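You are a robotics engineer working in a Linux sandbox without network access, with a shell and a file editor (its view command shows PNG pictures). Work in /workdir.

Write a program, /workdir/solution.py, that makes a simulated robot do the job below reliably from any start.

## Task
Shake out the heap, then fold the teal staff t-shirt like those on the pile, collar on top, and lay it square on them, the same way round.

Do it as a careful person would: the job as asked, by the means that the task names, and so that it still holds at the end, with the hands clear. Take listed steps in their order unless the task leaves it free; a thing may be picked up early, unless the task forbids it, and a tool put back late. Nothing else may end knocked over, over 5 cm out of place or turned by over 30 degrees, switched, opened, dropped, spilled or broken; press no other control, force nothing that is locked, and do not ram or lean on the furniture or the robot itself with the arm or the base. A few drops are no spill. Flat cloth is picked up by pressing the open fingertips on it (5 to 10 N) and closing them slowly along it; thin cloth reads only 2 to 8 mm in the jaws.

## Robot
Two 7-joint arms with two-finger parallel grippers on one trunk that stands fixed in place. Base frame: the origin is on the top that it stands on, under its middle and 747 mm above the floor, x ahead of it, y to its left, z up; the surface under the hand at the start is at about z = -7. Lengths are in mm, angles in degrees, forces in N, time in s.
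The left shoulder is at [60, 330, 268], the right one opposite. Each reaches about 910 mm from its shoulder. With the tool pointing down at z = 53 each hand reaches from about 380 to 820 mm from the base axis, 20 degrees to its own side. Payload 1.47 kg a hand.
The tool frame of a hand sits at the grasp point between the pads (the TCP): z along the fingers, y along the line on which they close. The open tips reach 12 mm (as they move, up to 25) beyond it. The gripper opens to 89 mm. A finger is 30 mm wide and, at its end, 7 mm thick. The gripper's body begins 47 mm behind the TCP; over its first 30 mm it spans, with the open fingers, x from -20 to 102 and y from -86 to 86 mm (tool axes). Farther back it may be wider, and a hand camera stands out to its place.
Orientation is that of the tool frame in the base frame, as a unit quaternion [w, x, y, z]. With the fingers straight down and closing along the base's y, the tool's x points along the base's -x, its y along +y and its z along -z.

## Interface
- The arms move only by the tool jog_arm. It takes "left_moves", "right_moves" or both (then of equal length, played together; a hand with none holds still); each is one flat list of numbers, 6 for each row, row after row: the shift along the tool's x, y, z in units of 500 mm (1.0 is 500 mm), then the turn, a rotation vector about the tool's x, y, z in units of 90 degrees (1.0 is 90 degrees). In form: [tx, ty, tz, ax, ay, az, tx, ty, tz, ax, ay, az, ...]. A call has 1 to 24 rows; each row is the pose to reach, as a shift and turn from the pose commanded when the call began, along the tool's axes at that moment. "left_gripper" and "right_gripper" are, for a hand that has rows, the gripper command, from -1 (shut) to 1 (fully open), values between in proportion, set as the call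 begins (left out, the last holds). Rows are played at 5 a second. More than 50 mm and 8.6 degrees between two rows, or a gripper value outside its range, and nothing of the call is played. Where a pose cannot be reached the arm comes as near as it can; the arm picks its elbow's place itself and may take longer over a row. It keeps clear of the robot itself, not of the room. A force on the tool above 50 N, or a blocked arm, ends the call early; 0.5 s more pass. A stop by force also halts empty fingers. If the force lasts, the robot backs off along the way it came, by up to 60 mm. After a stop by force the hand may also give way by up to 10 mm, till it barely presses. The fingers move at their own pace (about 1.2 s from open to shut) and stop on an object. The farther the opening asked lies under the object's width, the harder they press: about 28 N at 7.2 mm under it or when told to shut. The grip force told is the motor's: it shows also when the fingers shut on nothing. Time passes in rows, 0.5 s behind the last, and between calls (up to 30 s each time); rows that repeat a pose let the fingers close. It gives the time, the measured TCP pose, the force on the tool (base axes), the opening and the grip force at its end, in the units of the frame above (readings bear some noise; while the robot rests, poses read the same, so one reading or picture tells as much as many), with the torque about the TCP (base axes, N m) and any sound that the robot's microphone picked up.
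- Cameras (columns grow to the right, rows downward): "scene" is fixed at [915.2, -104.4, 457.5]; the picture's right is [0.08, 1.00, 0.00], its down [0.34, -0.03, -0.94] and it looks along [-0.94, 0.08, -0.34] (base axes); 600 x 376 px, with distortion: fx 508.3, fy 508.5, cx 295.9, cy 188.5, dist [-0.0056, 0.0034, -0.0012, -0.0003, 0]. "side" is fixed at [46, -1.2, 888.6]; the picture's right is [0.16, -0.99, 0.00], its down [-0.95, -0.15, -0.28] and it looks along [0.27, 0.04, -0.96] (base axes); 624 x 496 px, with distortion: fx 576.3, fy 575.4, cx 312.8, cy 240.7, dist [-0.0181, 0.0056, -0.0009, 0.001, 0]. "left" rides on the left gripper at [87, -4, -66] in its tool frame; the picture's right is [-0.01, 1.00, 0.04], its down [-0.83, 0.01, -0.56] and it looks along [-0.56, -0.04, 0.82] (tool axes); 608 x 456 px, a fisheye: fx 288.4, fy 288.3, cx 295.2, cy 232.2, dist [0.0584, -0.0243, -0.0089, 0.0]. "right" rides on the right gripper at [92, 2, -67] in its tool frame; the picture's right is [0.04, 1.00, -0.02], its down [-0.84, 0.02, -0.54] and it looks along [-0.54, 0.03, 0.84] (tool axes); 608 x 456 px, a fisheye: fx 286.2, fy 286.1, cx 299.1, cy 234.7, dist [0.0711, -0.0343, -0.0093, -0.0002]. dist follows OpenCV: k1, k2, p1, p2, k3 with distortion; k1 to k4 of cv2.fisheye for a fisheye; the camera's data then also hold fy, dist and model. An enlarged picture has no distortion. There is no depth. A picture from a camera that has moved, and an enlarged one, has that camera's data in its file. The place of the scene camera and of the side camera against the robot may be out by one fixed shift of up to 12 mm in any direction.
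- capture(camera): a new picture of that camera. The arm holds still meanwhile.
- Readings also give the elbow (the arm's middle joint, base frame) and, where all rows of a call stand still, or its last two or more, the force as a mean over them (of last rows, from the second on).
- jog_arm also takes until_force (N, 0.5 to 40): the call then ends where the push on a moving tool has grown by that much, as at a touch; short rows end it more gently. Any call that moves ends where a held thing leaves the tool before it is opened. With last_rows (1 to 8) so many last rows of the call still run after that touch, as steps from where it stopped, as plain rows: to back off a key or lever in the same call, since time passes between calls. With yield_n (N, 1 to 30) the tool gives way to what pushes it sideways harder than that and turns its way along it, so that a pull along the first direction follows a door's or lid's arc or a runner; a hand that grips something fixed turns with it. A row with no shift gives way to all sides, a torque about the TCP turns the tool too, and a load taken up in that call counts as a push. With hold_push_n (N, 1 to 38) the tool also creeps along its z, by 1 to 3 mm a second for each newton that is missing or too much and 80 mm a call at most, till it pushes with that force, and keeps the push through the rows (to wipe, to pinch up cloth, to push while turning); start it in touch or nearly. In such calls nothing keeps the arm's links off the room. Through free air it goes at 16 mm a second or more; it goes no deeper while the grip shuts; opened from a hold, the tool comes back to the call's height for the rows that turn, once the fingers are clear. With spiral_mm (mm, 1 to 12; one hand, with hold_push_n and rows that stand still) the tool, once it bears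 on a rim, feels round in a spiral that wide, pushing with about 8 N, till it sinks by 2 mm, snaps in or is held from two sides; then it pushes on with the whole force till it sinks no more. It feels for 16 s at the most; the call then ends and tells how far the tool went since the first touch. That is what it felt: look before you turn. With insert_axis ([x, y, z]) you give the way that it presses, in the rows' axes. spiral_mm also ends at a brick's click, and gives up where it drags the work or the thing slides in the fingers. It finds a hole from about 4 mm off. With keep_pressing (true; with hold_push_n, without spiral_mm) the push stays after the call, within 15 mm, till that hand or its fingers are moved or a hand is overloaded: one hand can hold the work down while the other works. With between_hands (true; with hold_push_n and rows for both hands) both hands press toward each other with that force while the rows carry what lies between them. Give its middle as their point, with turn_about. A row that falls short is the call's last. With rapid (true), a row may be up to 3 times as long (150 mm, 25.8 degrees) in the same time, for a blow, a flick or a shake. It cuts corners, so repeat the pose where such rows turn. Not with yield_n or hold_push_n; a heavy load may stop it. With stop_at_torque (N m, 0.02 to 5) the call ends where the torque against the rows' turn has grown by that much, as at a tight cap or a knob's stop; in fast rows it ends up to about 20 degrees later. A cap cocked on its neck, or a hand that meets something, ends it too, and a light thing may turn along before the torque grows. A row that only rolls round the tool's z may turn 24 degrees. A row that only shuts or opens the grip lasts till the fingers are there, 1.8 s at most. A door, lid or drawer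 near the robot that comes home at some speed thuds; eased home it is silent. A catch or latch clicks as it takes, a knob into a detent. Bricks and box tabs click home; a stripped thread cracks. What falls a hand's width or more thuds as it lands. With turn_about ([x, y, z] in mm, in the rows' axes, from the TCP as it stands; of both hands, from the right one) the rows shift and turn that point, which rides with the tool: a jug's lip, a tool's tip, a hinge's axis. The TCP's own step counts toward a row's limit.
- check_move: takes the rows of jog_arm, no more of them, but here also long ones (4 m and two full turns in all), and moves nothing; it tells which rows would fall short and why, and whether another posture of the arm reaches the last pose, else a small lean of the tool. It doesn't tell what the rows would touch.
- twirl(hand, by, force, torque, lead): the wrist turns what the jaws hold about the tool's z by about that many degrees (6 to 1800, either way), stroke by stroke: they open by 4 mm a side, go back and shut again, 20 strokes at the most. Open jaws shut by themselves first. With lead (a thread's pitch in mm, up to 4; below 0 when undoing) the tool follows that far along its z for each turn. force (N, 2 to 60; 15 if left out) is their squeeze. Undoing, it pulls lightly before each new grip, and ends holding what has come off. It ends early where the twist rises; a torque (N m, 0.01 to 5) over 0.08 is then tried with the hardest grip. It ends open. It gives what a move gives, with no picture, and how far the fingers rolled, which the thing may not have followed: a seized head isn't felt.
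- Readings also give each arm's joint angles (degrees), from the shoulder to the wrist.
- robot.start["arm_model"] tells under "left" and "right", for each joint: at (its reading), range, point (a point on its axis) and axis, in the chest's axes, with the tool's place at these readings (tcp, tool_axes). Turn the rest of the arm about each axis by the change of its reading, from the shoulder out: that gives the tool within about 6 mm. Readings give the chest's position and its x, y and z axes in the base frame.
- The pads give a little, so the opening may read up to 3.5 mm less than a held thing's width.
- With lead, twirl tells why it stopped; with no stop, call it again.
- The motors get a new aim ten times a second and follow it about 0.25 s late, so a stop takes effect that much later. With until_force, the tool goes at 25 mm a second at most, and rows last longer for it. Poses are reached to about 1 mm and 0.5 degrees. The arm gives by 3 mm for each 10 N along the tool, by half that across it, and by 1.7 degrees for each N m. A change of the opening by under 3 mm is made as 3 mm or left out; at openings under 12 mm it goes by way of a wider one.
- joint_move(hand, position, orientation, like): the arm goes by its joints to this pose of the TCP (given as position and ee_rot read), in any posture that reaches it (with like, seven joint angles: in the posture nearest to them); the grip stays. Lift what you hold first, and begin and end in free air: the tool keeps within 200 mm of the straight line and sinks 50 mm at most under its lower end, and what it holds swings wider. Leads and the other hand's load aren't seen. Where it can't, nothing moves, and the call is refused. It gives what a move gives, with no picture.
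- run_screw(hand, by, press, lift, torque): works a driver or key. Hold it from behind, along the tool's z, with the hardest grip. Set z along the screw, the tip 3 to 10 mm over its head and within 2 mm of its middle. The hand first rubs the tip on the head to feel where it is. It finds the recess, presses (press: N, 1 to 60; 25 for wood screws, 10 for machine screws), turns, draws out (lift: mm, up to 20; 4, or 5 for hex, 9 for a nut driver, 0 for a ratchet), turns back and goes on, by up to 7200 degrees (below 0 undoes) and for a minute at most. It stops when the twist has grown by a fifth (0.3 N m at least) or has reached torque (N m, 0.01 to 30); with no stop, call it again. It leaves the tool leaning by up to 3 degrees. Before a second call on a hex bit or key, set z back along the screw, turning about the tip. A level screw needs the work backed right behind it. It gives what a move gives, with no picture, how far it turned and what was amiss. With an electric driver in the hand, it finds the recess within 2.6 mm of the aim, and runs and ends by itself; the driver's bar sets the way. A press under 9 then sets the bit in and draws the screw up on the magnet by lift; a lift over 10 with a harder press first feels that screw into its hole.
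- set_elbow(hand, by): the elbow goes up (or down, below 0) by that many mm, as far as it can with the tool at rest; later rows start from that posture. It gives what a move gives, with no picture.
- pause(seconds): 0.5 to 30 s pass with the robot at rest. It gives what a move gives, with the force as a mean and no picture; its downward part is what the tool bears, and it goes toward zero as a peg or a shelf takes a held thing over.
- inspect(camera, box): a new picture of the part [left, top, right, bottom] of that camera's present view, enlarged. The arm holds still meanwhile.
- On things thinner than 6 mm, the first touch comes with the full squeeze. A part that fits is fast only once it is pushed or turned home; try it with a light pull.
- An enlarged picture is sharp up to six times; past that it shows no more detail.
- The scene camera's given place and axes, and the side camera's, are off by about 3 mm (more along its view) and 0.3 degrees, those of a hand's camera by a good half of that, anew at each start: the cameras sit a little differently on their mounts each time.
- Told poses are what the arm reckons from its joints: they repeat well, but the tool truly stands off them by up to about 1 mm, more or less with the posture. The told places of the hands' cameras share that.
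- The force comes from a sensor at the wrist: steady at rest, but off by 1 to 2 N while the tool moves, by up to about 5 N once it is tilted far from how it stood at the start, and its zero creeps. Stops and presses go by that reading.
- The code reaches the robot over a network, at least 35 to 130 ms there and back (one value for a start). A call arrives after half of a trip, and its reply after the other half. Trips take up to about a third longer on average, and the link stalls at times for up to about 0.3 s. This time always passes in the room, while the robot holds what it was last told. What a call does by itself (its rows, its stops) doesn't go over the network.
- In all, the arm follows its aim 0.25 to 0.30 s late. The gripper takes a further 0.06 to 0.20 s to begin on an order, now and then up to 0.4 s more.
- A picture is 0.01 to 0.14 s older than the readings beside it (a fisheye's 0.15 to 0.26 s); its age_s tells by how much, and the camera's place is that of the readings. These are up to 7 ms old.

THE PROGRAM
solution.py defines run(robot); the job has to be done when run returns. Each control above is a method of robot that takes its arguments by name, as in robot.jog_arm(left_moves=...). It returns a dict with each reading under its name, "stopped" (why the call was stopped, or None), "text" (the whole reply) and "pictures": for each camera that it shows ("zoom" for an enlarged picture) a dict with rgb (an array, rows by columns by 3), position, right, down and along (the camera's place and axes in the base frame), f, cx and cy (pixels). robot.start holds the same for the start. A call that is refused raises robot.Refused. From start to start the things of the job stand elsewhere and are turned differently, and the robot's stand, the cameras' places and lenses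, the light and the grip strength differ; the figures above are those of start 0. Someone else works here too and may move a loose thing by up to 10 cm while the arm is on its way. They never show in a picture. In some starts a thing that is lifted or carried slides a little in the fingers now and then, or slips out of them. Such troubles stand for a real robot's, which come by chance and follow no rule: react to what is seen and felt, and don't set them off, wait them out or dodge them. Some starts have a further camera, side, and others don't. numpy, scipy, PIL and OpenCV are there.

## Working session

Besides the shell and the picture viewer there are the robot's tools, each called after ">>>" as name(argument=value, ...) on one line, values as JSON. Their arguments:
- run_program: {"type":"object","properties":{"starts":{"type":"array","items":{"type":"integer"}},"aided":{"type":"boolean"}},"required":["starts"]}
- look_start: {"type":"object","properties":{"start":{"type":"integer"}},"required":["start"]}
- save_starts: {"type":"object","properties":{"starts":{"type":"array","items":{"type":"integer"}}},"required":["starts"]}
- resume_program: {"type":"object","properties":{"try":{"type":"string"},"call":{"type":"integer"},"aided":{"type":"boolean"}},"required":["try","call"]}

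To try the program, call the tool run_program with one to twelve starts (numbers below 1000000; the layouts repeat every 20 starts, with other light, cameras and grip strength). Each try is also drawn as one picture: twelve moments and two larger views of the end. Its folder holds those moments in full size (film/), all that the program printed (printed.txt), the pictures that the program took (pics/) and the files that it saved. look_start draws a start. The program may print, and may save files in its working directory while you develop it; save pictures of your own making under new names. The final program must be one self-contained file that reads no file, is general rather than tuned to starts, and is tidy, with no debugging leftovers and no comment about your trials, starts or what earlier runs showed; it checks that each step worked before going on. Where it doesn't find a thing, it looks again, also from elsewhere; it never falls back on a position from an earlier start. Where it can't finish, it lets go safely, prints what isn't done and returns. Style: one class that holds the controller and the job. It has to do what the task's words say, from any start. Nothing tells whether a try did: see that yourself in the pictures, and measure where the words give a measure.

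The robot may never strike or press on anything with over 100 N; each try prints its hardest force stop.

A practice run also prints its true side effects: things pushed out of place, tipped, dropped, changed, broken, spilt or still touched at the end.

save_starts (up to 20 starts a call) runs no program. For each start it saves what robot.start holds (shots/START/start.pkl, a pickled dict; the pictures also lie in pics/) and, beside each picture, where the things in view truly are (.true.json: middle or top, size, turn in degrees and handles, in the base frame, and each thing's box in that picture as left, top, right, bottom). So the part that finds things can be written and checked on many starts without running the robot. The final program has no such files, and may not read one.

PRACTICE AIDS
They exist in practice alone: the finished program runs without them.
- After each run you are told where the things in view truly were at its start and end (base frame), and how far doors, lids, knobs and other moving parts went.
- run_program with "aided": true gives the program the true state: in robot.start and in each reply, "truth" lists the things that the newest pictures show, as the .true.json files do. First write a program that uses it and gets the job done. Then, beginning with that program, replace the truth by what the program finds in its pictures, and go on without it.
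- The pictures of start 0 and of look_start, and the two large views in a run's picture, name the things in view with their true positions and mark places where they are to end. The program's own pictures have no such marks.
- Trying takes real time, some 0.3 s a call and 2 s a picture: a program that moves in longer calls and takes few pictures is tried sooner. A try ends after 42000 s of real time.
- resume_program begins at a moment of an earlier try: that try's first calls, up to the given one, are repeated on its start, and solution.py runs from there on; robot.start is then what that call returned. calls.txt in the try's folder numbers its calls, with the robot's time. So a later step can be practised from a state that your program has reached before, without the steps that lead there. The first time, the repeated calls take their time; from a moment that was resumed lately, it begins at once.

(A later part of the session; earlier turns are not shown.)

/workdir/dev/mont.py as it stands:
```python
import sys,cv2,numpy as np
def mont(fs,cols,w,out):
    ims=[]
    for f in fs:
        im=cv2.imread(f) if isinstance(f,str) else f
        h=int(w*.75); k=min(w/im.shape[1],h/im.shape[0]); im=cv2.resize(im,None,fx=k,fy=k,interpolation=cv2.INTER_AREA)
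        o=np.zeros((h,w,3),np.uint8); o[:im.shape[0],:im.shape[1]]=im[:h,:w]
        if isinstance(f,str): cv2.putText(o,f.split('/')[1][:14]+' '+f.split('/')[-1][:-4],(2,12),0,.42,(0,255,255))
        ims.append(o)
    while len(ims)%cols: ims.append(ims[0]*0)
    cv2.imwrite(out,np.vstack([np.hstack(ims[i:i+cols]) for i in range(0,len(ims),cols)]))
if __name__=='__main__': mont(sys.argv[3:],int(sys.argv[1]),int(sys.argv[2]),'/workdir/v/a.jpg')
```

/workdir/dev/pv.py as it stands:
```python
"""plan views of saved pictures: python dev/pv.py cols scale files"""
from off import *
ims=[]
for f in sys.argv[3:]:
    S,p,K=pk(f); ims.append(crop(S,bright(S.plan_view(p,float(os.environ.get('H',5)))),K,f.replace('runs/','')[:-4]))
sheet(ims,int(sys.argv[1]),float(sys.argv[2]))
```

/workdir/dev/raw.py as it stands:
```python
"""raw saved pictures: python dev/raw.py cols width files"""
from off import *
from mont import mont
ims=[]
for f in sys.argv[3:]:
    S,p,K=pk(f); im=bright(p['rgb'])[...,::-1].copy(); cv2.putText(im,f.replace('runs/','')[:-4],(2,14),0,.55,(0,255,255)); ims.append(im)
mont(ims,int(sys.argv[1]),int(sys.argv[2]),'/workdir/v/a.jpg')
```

View /workdir/v/a.jpg

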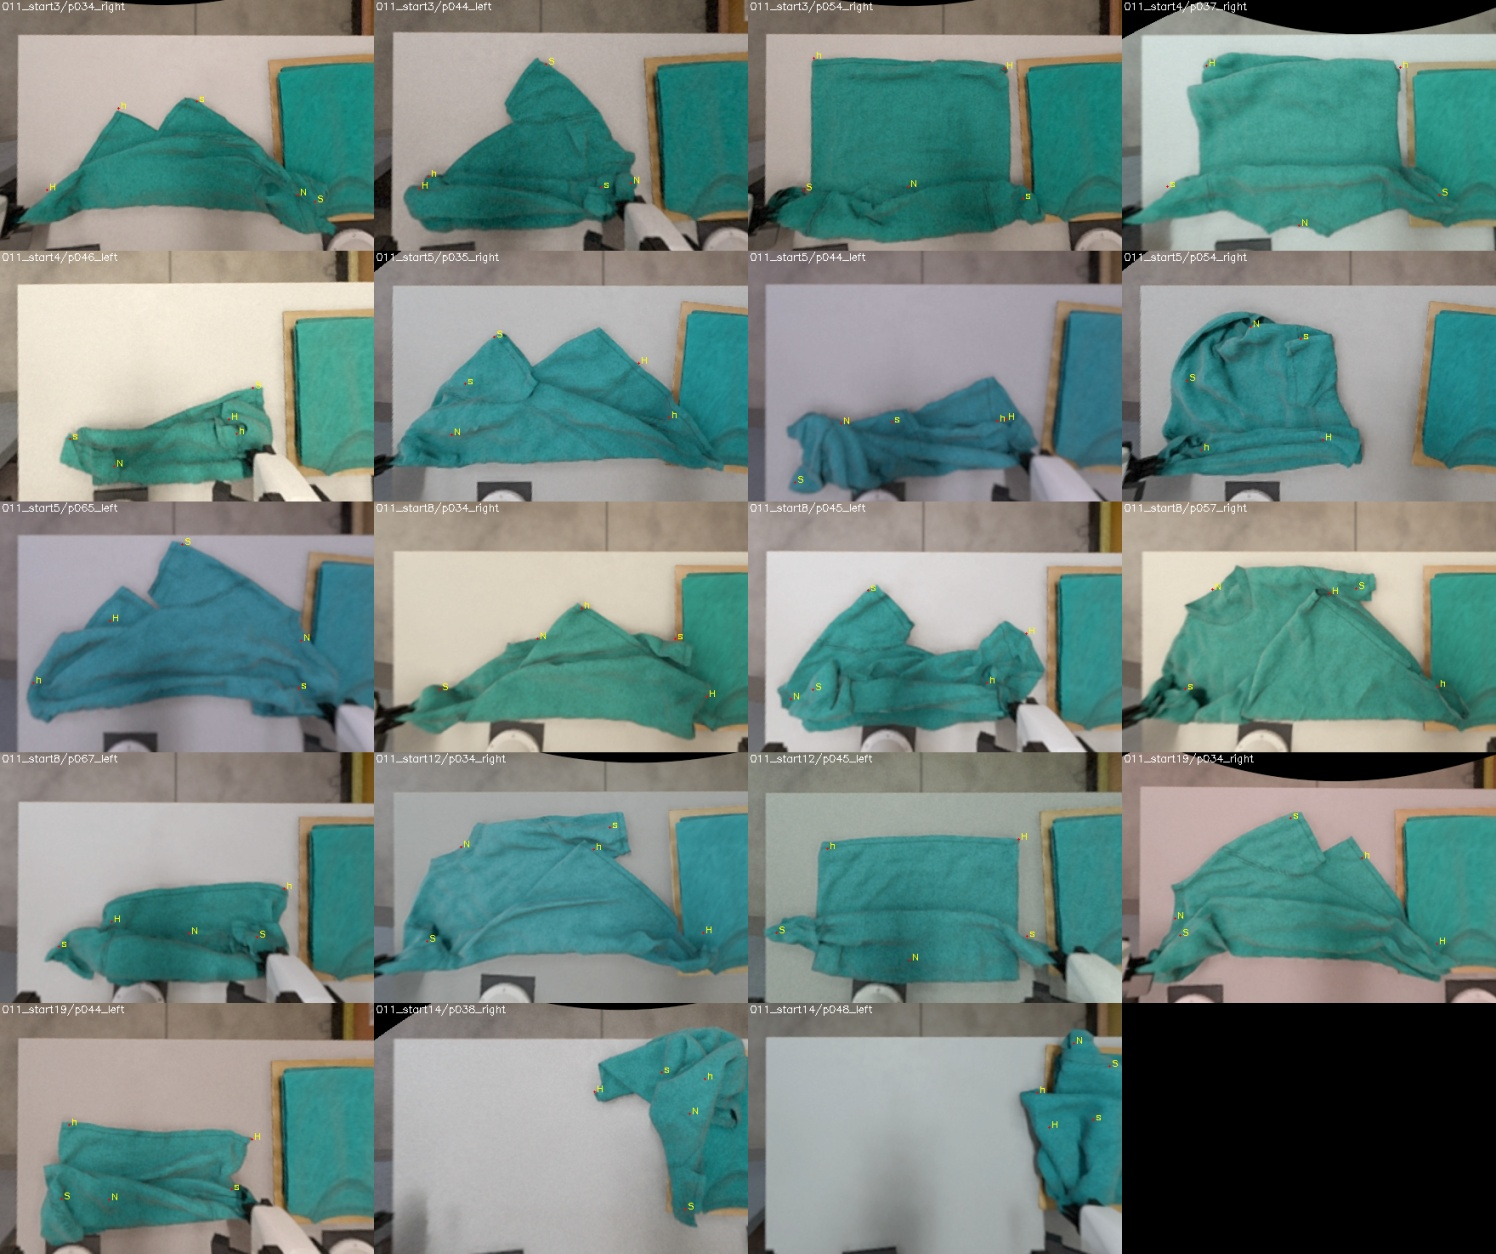

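```bash
cd /workdir && python dev/pv.py 3 1.15 runs/011_start3/p0{68,79,96}_left.pkl runs/011_start19/p0{58,70,87}_left.pkl runs/011_start12/p060_left.pkl runs/011_start12/p07{1,2}_*.pkl; cp v/a.jpg v/b.jpg; python dev/raw.py 3 420 runs/011_start3/p0{84,88,89}_*.pkl runs/011_start19/p0{75,79}_*.pkl runs/011_start12/p067_*.pkl; for n in 3 19 12; do grep HHSSN runs/011_start$n/log.txt | tail -5; echo; done
```

```text
   HHSSN [[263,-41,47],[268,387,6],[419,438,1],[412,-51,1],[568,168,0]] 0.48 65
   HHSSN [[302,-13,48],[330,316,10],[416,242,8],[407,117,17],[561,170,0]] 0.3 62
   HHSSN [[407,95,49],[419,80,55],[437,163,513],[383,-5,461],[459,81,678]] 0.07 701
   HHSSN [[270,40,11],[285,150,12],[596,189,127],[547,-24,100],[628,80,309]] 0.23 337
   HHSSN [[264,37,14],[277,163,6],[462,200,24],[488,-29,0],[313,88,19]] 0.22 62

   HHSSN [[266,-54,77],[243,380,27],[442,434,18],[369,-55,8],[539,159,1]] 0.45 92
   HHSSN [[275,-46,45],[282,353,27],[460,239,36],[369,91,49],[538,156,1]] 0.33 74
   HHSSN [[348,5,32],[410,146,75],[354,82,523],[431,-4,402],[447,71,663]] 0.09 704
   HHSSN [[258,-25,3],[319,192,3],[522,88,162],[557,0,39],[624,70,293]] 0.32 346
   HHSSN [[257,-31,2],[308,198,2],[419,100,3],[553,-29,19],[331,75,21]] 0.32 62

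   HHSSN [[264,-142,58],[460,116,5],[244,507,80],[512,78,-1],[467,428,1]] 0.48 113
   HHSSN [[485,-3,12],[462,446,0],[264,565,0],[256,-24,98],[200,252,5]] 0.48 108
   HHSSN [[268,35,36],[262,486,9],[413,544,15],[386,52,7],[575,292,1]] 0.48 57
   HHSSN [[473,134,161],[501,392,103],[478,510,547],[583,84,582],[572,292,649]] 0.13 718
   HHSSN [[454,91,-1],[491,403,0],[180,479,163],[285,60,204],[283,291,261]] 0.39 340
```

View /workdir/v/b.jpg

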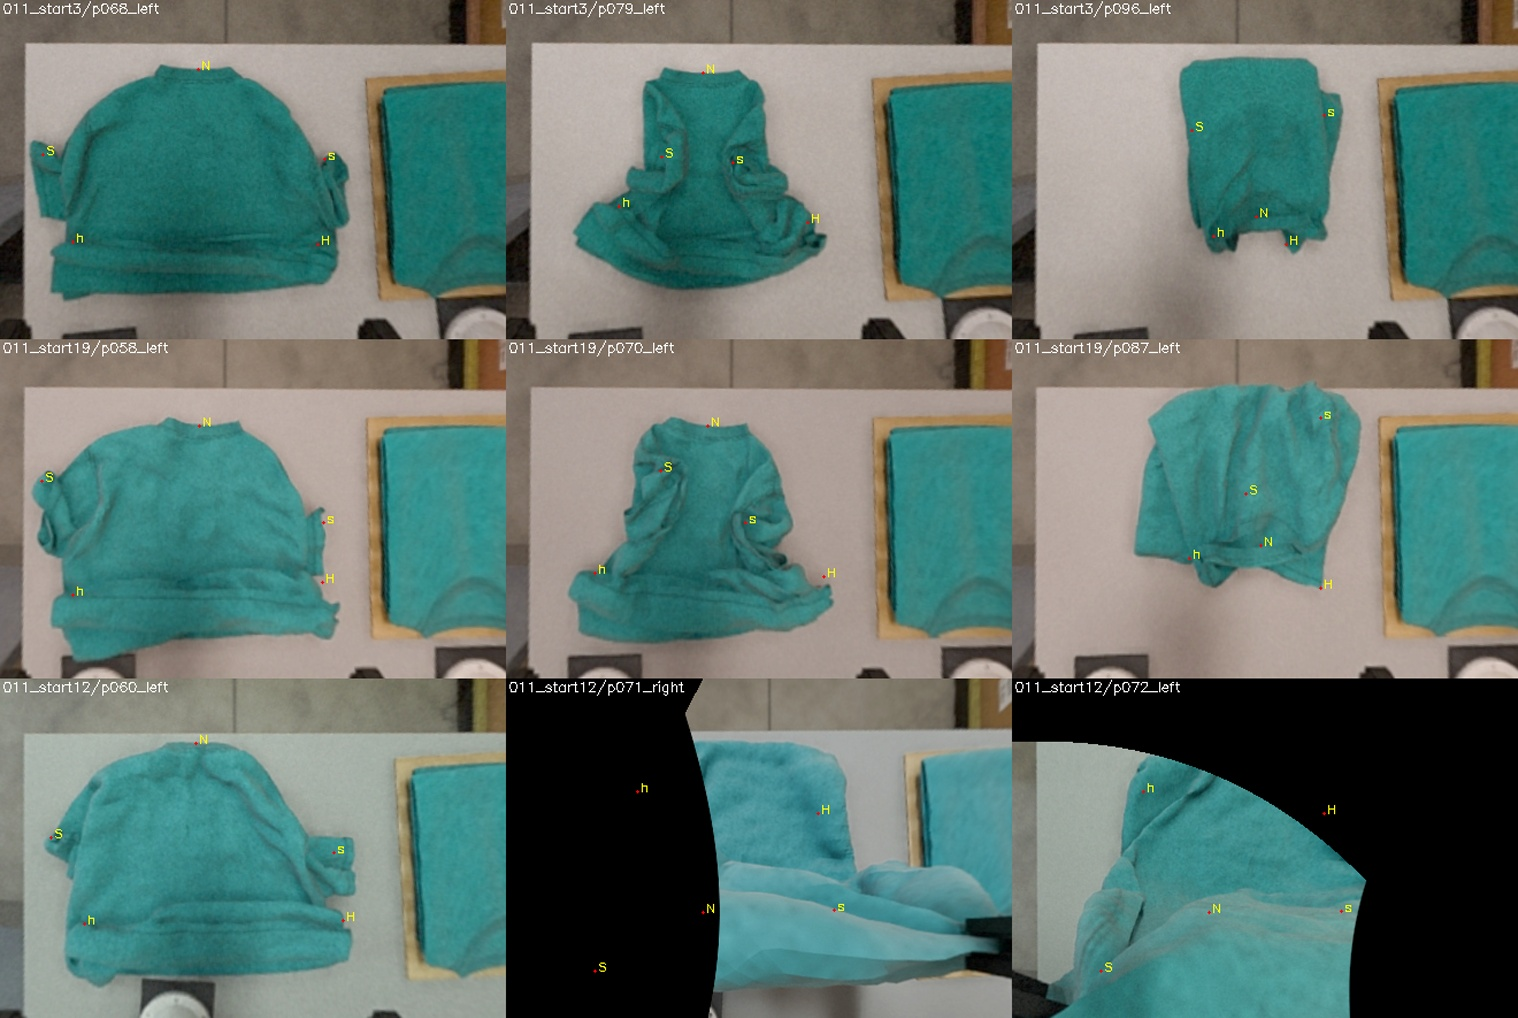

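View /workdir/v/a.jpg

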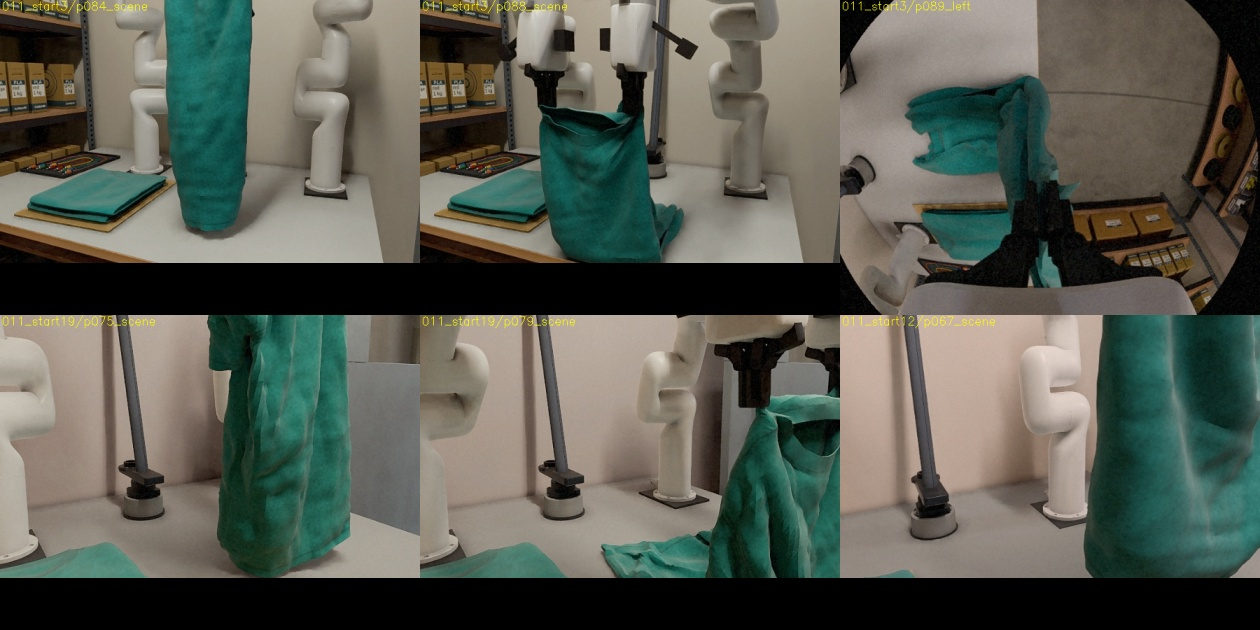

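```bash
cd /workdir && ls -la dev && ls runs | tail -40
```

```text
total 140
drwxr-xr-x 2 agent agent  4096 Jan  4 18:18 .
drwxr-xr-x 8 agent agent  4096 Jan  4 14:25 ..
-rw-r--r-- 1 agent agent    92 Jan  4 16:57 b.sh
-rw-r--r-- 1 agent agent  5030 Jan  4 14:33 base.py
-rw-r--r-- 1 agent agent  2131 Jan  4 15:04 cam.py
-rw-r--r-- 1 agent agent 20406 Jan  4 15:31 core.py
-rw-r--r-- 1 agent agent   998 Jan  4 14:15 e1.py
-rw-r--r-- 1 agent agent   834 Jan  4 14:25 e2.py
-rw-r--r-- 1 agent agent  2841 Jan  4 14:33 e3.py
-rw-r--r-- 1 agent agent  1434 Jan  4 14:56 e4.py
-rw-r--r-- 1 agent agent  3188 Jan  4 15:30 e5.py
-rw-r--r-- 1 agent agent  8921 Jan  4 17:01 e6.py
-rw-r--r-- 1 agent agent  1898 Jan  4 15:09 hooks.py
-rw-r--r-- 1 agent agent 12966 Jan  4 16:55 job1.py
-rw-r--r-- 1 agent agent  1206 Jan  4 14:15 kin.py
-rw-r--r-- 1 agent agent  5387 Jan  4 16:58 mock.py
-rw-r--r-- 1 agent agent   703 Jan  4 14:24 mont.py
-rw-r--r-- 1 agent agent  1719 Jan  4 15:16 off.py
-rw-r--r-- 1 agent agent   283 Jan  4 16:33 pv.py
-rw-r--r-- 1 agent agent   333 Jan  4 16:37 raw.py
-rw-r--r-- 1 agent agent   727 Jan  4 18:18 sm.py
-rw-r--r-- 1 agent agent   468 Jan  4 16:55 starts.py
-rw-r--r-- 1 agent agent   500 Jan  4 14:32 wall.py
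-rw-r--r-- 1 agent agent   771 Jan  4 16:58 why.py
004_start12
004_start7
004_start9
005_start0
005_start12
005_start15
005_start18
005_start19
005_start7
005_start8
005_start9
006_start0
006_start12
007_start1
007_start12
007_start13
007_start14
007_start19
007_start2
007_start3
007_start4
007_start5
007_start6
007_start7
007_start8
008_start7
009_start8
010_start7
011_start1
011_start12
011_start13
011_start14
011_start19
011_start2
011_start3
011_start4
011_start5
011_start6
011_start7
011_start8
```

```bash
cd /workdir && cat dev/core.py
```

```text
"""Shake out a heaped t-shirt, fold it like those on the pile and lay it on them.

Lengths are in mm, angles in degrees.  Places are given in the bench frame: the base frame
turned square to the bench's edges, with z = 0 on the bench top.
"""
import cv2
import numpy as np
from scipy import ndimage
from scipy.spatial.transform import Rotation

HANDS = ("left", "right")
OUTWARD = {"left": 1.0, "right": -1.0}
OTHER = {"left": "right", "right": "left"}
OPEN = 89.0                         # widest opening of the jaws
TIP = 24.0                          # nearly shut fingertips reach this far beyond the TCP
WRIST = 247.0                       # from the TCP back to the wrist
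WRIST_OFFSET = 76.0                 # from the wrist across to the hand's axis
UPPER_ARM, FOREARM = 298.0, 351.0
CELL = 2.0                          # size of a cell of the maps of the bench
MAP_ORIGIN = np.array([0.0, -800.0])
MAP_SHAPE = (400, 800)


class Trouble(Exception):
    """A step could not be done."""


class ShirtFolder:
    """The controller of both arms, and the job."""

    def __init__(self, robot):
        self.robot = robot
        self.reading = robot.start
        self.bench = np.eye(3)      # the bench's axes in the base frame
        self.level = np.zeros(3)    # the bench frame's origin in the base frame
        self.front = None           # x of the bench's far edge
        self.side = None            # y of the bench's left edge
        self.inner = None           # y at which the free part of the bench ends at the pile
        self.pile = None
        self.pose = {hand: self.measured(hand) for hand in HANDS}

    # ---------------------------------------------------------------- geometry

    @staticmethod
    def unit(vector):
        vector = np.asarray(vector, float)
        return vector / (np.linalg.norm(vector, axis=-1, keepdims=True) + 1e-9)

    @staticmethod
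    def bearing(vector):
        return float(np.degrees(np.arctan2(vector[1], vector[0])))

    @staticmethod
    def direction(angle):
        return np.array([np.cos(np.radians(angle)), np.sin(np.radians(angle))])

    @staticmethod
    def wrap(angle, period=360.0):
        return (angle + period / 2) % period - period / 2

    @staticmethod
    def aim(heading, lean=0.0, toward=0.0):
        """Fingers down with the camera on the side `heading`, then leaning toward `toward`."""
        turn = Rotation.from_euler("ZYZ", [toward, -lean, heading - toward], degrees=True)
        return turn.as_matrix() @ np.diag([1.0, -1.0, -1.0])

    def to_base(self, points):
        return np.asarray(points, float) @ self.bench.T + self.level

    def to_bench(self, points):
        return (np.asarray(points, float) - self.level) @ self.bench

    # -------------------------------------------------------------- kinematics

    def measured(self, hand):
        w, x, y, z = self.reading[hand + "_ee_rot"]
        axes = Rotation.from_quat([x, y, z, w]).as_matrix()
        return self.to_bench(self.reading[hand + "_position"]), self.bench.T @ axes

    def joints(self, hand):
        return np.array(self.reading[hand + "_joint angles"], float)

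    def force(self, hand):
        return np.array(self.reading[hand + "_wrist_force"], float) @ self.bench

    def shoulder(self, hand):
        start = self.robot.start
        return self.to_bench(np.add(start["arm_model"][hand]["point"][0], start["chest position"]))

    def chain(self, hand, angles):
        """The tool's place and axes, and the joints' places and axes, at these joint angles."""
        model = self.robot.start["arm_model"][hand]
        points, axes = np.array(model["point"]), self.unit(model["axis"])
        turns = Rotation.from_rotvec(axes * np.radians(angles - model["at"])[:, None]).as_matrix()
        turn, shift = self.bench.T, self.to_bench(self.robot.start["chest position"])
        for i, step in enumerate(turns):
            point = turn @ points[i] + shift
            turn = turn @ step
            shift = point - turn @ points[i]
            points[i], axes[i] = point, turn @ axes[i]
        return turn @ model["tcp"] + shift, turn @ np.transpose(model["tool_axes"]), points, axes

    def follow(self, hand, angles, pose, free=1.0):
        """Joint angles with which the arm follows to a near pose, its joints' places, its miss."""
        low, high = np.transpose(self.robot.start["arm_model"][hand]["range"])
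        for _ in range(40):
            place, turn, points, axes = self.chain(hand, angles)
            twist = Rotation.from_matrix(pose[1] @ turn.T).as_rotvec()
            error = np.r_[(pose[0] - place) / 300, twist]
            if np.linalg.norm(error) < 0.004:
                break
            jacobian = np.vstack([np.cross(axes, place - points).T / 300, axes.T]) * free
            step = jacobian.T @ np.linalg.solve(jacobian @ jacobian.T + 0.002 * np.eye(6), error)
            step *= min(1.0, 0.15 / np.abs(step).max())
            angles = np.clip(angles + np.degrees(step), low, high)
        return angles, points, 300 * np.linalg.norm(error)

    def clearance(self, points, pose):
        """How far an arm stays inside the room above the bench."""
        place, turn = pose
        forearm = np.linspace(points[3], points[4], 4)
        hand = place + np.array([[0, 0, -WRIST], [95, 0, -80], [0, 60, -65], [0, -60, -65]]) @ turn.T
        centres = np.vstack([points[2], forearm, hand])
        radii = np.array([50, 90, 90, 75, 70, 50, 35, 30, 30])
        gaps = [(centres[:, 0] + 100).min(), place[2] - 10]
        if self.side is not None:
            beside = self.side + 70 - centres[:, 1] - radii
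            gaps.append(np.maximum(beside, centres[:, 0] - radii - self.front + 100).min())
        return min(gaps)

    def rehearse(self, hand, path, angles=None):
        """Why the arm can't follow this path (None if it can), and its joint angles at the end."""
        angles = self.joints(hand) if angles is None else angles
        place, turn, points, _ = self.chain(hand, angles)
        least = min(0.0, self.clearance(points, (place, turn)) - 3)
        for pose in path:
            angles, points, miss = self.follow(hand, angles, pose)
            if miss > 4:
                return f"the {hand} hand can't reach {pose[0].round()}", angles
            if self.clearance(points, pose) < least:
                return f"the {hand} arm has no room at {pose[0].round()}", angles
        return None, angles

    # ------------------------------------------------------------------ motion

    def note(self, reply):
        """Keep a call's readings; where the arm ended off its aim, go on from where it is."""
        self.reading = reply
        for hand in HANDS:
            place, turn = self.measured(hand)
            aimed_place, aimed_turn = self.pose[hand]
            if np.linalg.norm(place - aimed_place) > 2.5:
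                aimed_place = place
            if Rotation.from_matrix(turn @ aimed_turn.T).magnitude() > np.radians(1.5):
                aimed_turn = turn
            self.pose[hand] = aimed_place, aimed_turn

    def play(self, paths, grip=None, **options):
        """Play equally long lists of poses; tell whether a touch that was asked for ended them."""
        for hand, path in paths.items():
            fault, _ = self.rehearse(hand, path)
            if fault:
                raise Trouble(fault)
        for first in range(0, max(map(len, paths.values())), 24):
            call = dict(options)
            for hand, path in paths.items():
                place, turn = self.pose[hand]
                part = path[first:first + 24]
                rows = [np.r_[(p - place) @ turn / 500,
                              Rotation.from_matrix(turn.T @ t).as_rotvec(degrees=True) / 90]
                        for p, t in part]
                call[hand + "_moves"] = np.ravel(rows).tolist()
                if grip and hand in grip:
                    call[hand + "_gripper"] = float(2 * grip[hand] / OPEN - 1)
            reply = self.robot.jog_arm(**call)
            self.pose.update({hand: path[first:first + 24][-1] for hand, path in paths.items()})
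            self.note(reply)
            if reply["stopped"]:
                if "until_force" in options and "asked" in reply["stopped"]:
                    return True
                raise Trouble(reply["stopped"])
        return False

    def tilt(self, hand, places):
        """The least lean of the hand that keeps the wrist in reach and the elbow off the wall."""
        offsets = np.atleast_2d(places) - self.shoulder(hand)
        reach = np.hypot(offsets[:, :1], offsets[:, 1:2])
        leans = np.radians(np.arange(-50.0, 96.0))
        out = reach - WRIST * np.sin(leans) - WRIST_OFFSET * np.cos(leans)
        up = offsets[:, 2:] + WRIST * np.cos(leans) - WRIST_OFFSET * np.sin(leans)
        far = np.hypot(out, up)
        bend = (UPPER_ARM ** 2 + far ** 2 - FOREARM ** 2) / (2 * UPPER_ARM * far)
        backward = np.degrees(np.arctan2(up, out) + np.arccos(np.clip(bend, -1, 1))) - 100
        cost = np.degrees(np.abs(leans)) + 4 * np.maximum(backward, 0) + 6 * np.maximum(far - 622, 0)
        weights = np.exp(cost.min(axis=1, keepdims=True) - cost)
        lean = weights @ leans / weights.sum(axis=1)
        return Rotation.from_rotvec(self.unit(np.cross(offsets, [0, 0, 1])) * lean[:, None]).as_matrix()

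    def easy(self, hand, place, heading=None):
        """The pose at a place that is easiest for the arm, by default with the camera outermost."""
        place = np.array(place, float)
        if heading is None:
            heading = self.bearing(place - self.shoulder(hand))
        return place, self.tilt(hand, place)[0] @ self.aim(heading)

    def between(self, hand, start, goal, shares):
        """Poses along the straight line between two, leaning on the way as the arm needs it."""
        headings, rests = [], []
        for place, turn in (start, goal):
            upright = self.tilt(hand, place)[0].T @ turn
            reach = self.bearing(place - self.shoulder(hand))
            headings.append(reach + self.wrap(self.bearing(upright[:, 0]) - reach))
            rests.append(self.aim(headings[-1]).T @ upright)
        shares = shares[:, None]
        places = start[0] + (goal[0] - start[0]) * shares
        twist = Rotation.from_matrix(rests[0].T @ rests[1]).as_rotvec()
        turns = Rotation.from_euler("z", headings[0] + (headings[1] - headings[0]) * shares, degrees=True)
        return places, (self.tilt(hand, places) @ turns.as_matrix() @ self.aim(0) @ rests[0]
                        @ Rotation.from_rotvec(twist * shares).as_matrix())

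    def route(self, goals, step=48.0, turn=8.0, start=None):
        """Poses, row by row, that take the hands through their lists of goals in step."""
        now = dict(start or self.pose)
        paths = {hand: [] for hand in goals}
        fine = np.linspace(0, 1, 81)
        for leg in range(max(map(len, goals.values()))):
            ends, rows = {}, np.full(len(fine) - 1, 1e-6)
            for hand, stops in goals.items():
                place, axes = stops[min(leg, len(stops) - 1)]
                ends[hand] = (now[hand][0] if place is None else np.array(place, float),
                              now[hand][1] if axes is None else axes)
                places, turns = self.between(hand, now[hand], ends[hand], fine)
                twists = Rotation.from_matrix(turns[1:] @ turns[:-1].transpose(0, 2, 1)).magnitude()
                shifts = np.linalg.norm(np.diff(places, axis=0), axis=1)
                rows = np.max([rows, shifts / step, np.degrees(twists) / turn], axis=0)
            rows = np.r_[0, np.cumsum(rows)]
            shares = np.interp(np.linspace(0, rows[-1], int(np.ceil(rows[-1])) + 1)[1:], rows, fine)
            for hand, end in ends.items():
                paths[hand] += list(zip(*self.between(hand, now[hand], end, shares)))
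            now.update(ends)
        return paths

    def move(self, goals, step=48.0, **options):
        """Move hands to a (place, axes) or through a list of them; None keeps what is."""
        goals = {hand: goal if isinstance(goal, list) else [goal] for hand, goal in goals.items()}
        if step > 48:
            options["rapid"] = True
        return self.play(self.route(goals, step, step / 5 if step > 48 else 7.5), **options)

    def grip(self, openings):
        self.play({hand: [self.pose[hand]] for hand in openings}, openings)

    def upright(self, hand, pose):
        """Joint angles for a pose with the upper arm untwisted, so that the elbow stands upright."""
        place, turn = pose
        reach = self.bearing(self.bench @ (place - turn[:, 2] * WRIST - self.shoulder(hand)))
        angles = np.array([-OUTWARD[hand] * reach, 0, 0, 90, 0, 70, 0])
        for step in zip(*self.between(hand, self.chain(hand, angles)[:2], pose, np.linspace(0, 1, 5))):
            angles = self.follow(hand, angles, step, np.arange(7) != 2)[0]
        return angles

    def untwist(self, hands=HANDS, allowed=18.0):
        """Bring elbows that have drifted sideways upright again; the hands stay where they are."""
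        for hand in hands:
            if abs(self.joints(hand)[2]) > allowed:
                halfway = (self.joints(hand) + self.upright(hand, self.pose[hand])) / 2
                stray = np.linalg.norm(self.chain(hand, halfway)[0] - self.pose[hand][0])
                if stray < (25 if self.holds(hand) else 120):
                    self.swing_to(hand, *self.pose[hand])

    def swing_to(self, hand, place, turn):
        """Go to a pose by the joints, into the posture with the elbow upright."""
        x, y, z, w = Rotation.from_matrix(self.bench @ turn).as_quat().tolist()
        reply = self.robot.joint_move(hand=hand, position=self.to_base(place).tolist(),
                                      orientation=[w, x, y, z],
                                      like=self.upright(hand, (place, turn)).tolist())
        self.pose[hand] = np.array(place, float), turn
        self.note(reply)
        if reply["stopped"]:
            raise Trouble(reply["stopped"])

    def set_frame(self, bench, level):
        poses = {hand: (self.to_base(p), self.bench @ t) for hand, (p, t) in self.pose.items()}
        self.bench, self.level = bench, np.array([0.0, 0.0, level])
        self.pose = {hand: (self.to_bench(p), bench.T @ t) for hand, (p, t) in poses.items()}

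    def holds(self, hand):
        return 0.6 < self.reading[hand + "_opening"] < 30

    # ------------------------------------------------------------------ vision

    def capture(self, camera):
        return self.robot.capture(camera=camera)["pictures"][camera]

    def project(self, picture, points):
        """Pixels at which points show in a picture; far outside it if they are out of view."""
        offsets = self.to_base(points) - picture["position"]
        x, y, z = (offsets @ picture[axis] for axis in ("right", "down", "along"))
        radius = np.hypot(x, y) + 1e-9
        angle = np.arctan2(radius, z)
        if picture.get("model") == "fisheye":
            spread = angle * np.polyval(np.r_[picture["dist"][::-1], 1], angle ** 2)
        else:
            spread = np.tan(angle)
        scale = np.where(angle < 1.05, spread, 50) / radius
        return np.stack([picture["cx"] + picture["f"] * x * scale,
                         picture["cy"] + picture.get("fy", picture["f"]) * y * scale], -1)

    def sample(self, picture, points):
        pixels = self.project(picture, points).astype(np.float32)
        return cv2.remap(np.ascontiguousarray(picture["rgb"]), pixels, None, cv2.INTER_LINEAR)

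    def plan_view(self, picture, height=0.0):
        """A picture as a map of the level plane at this height: rows along x, columns along y."""
        cells = np.moveaxis(np.indices(MAP_SHAPE), 0, -1) * CELL + MAP_ORIGIN
        return self.sample(picture, np.dstack([cells, np.full(MAP_SHAPE, height)]))

    @staticmethod
    def at(image, points):
        """Values of a map at places on the bench."""
        cells = np.moveaxis((np.asarray(points) - MAP_ORIGIN) / CELL, -1, 0)
        return ndimage.map_coordinates(image.astype(np.float32), cells, order=1)

    @staticmethod
    def disc(radius):
        size = 2 * int(round(radius / CELL)) + 1
        return cv2.getStructuringElement(cv2.MORPH_ELLIPSE, (size, size))

    def teal(self, image):
        red, green, blue = cv2.split(cv2.GaussianBlur(image.astype(np.float32), (0, 0), 0.8))
        mask = ((green - red > 0.2 * (green + red) + 2) & (blue > red)).astype(np.uint8)
        mask = cv2.morphologyEx(mask, cv2.MORPH_OPEN, self.disc(4))
        return cv2.morphologyEx(mask, cv2.MORPH_CLOSE, self.disc(4))

    @staticmethod
    def blobs(mask, least=8000.0):
        """The patches of a mask that have at least this area, filled, the largest first."""
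        labels, count = ndimage.label(mask)
        areas = np.bincount(labels.ravel(), minlength=count + 1)[1:] * CELL ** 2
        return [ndimage.binary_fill_holes(labels == i + 1).astype(np.uint8)
                for i in np.argsort(-areas) if areas[i] >= least]

    @staticmethod
    def outline(mask, spacing=4.0):
        """Evenly spaced places round a patch, anticlockwise."""
        contours, _ = cv2.findContours(mask, cv2.RETR_EXTERNAL, cv2.CHAIN_APPROX_NONE)
        points = max(contours, key=len)[:, 0, ::-1] * CELL + MAP_ORIGIN
        points = ndimage.gaussian_filter1d(points, 1.5, axis=0, mode="wrap")
        points = np.vstack([points, points[0]])
        run = np.r_[0, np.cumsum(np.linalg.norm(np.diff(points, axis=0), axis=1))]
        even = np.arange(0, run[-1], spacing)
        return np.stack([np.interp(even, run, points[:, i]) for i in (0, 1)], -1)

    def bench_edges(self, picture):
        """The bench's turn, and the distances of its far and its left edge."""
        view = self.plan_view(picture)
        colour = np.log(cv2.GaussianBlur(view.astype(np.float32), (0, 0), 1.0) + 10)
        layers = cv2.split(colour)

        def edge(angle, distances, along):
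            normal, line = self.direction(angle), self.direction(angle + 90)
            places = distances[:, None, None] * normal + along[:, None] * line
            values = np.stack([self.at(layer, places) for layer in layers], -1)
            steps = np.linalg.norm(values[4:] - values[:-4], axis=-1)
            scores = np.percentile(np.minimum(steps, 0.5), 30, axis=1) + 0.2 * steps.mean(axis=1)
            return scores, distances[2:-2]

        def far_edge(angle):
            return edge(angle, np.arange(420.0, 720.0, 2), np.arange(40.0, 380.0, 8))

        def first_peak(scores, distances):
            first = int(np.argmax(scores > min(0.22, 0.6 * scores.max())))
            return distances[first + np.argmax(scores[first:first + 6])]

        angle = max(np.arange(-12, 12.1, 0.4), key=lambda a: far_edge(a)[0].max())
        scores, distances = far_edge(angle)
        if scores.max() < 0.08:
            raise Trouble("the bench's edge doesn't show")
        front = first_peak(scores, distances)
        side = first_peak(*edge(angle + 90, np.arange(250.0, 760.0, 2), np.arange(15.0, 200.0, 5) - front))
        return angle, front, side

    def rectangle(self, mask):
        """Middle, bearing of the long sides, length and width of a roughly oblong patch."""
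        points = self.outline(mask)
        _, size, angle = cv2.minAreaRect(points.astype(np.float32))
        angle = self.wrap(angle + (90 if size[0] < size[1] else 0), 180)
        for _ in range(3):
            axes = np.array([self.direction(angle), self.direction(angle + 90)])
            along, across = axes @ points.T
            mid = (along.max() + along.min()) / 2, np.median(across)
            flank = np.abs(along - mid[0]) < 0.36 * np.ptp(along)
            sides = [flank & (across < across.mean()), flank & (across > across.mean())]
            slope = np.mean([np.polyfit(along[side], across[side], 1)[0] for side in sides])
            angle += np.degrees(np.arctan(slope))
        low, high = (np.median(across[side]) for side in sides)
        near, far = np.percentile(along, [1, 99])
        middle = np.array([near + far, low + high]) / 2 @ axes
        return {"middle": middle, "angle": angle, "length": far - near, "width": high - low,
                "fill": mask.sum() * CELL ** 2 / (np.ptp(along) * np.ptp(across))}
```

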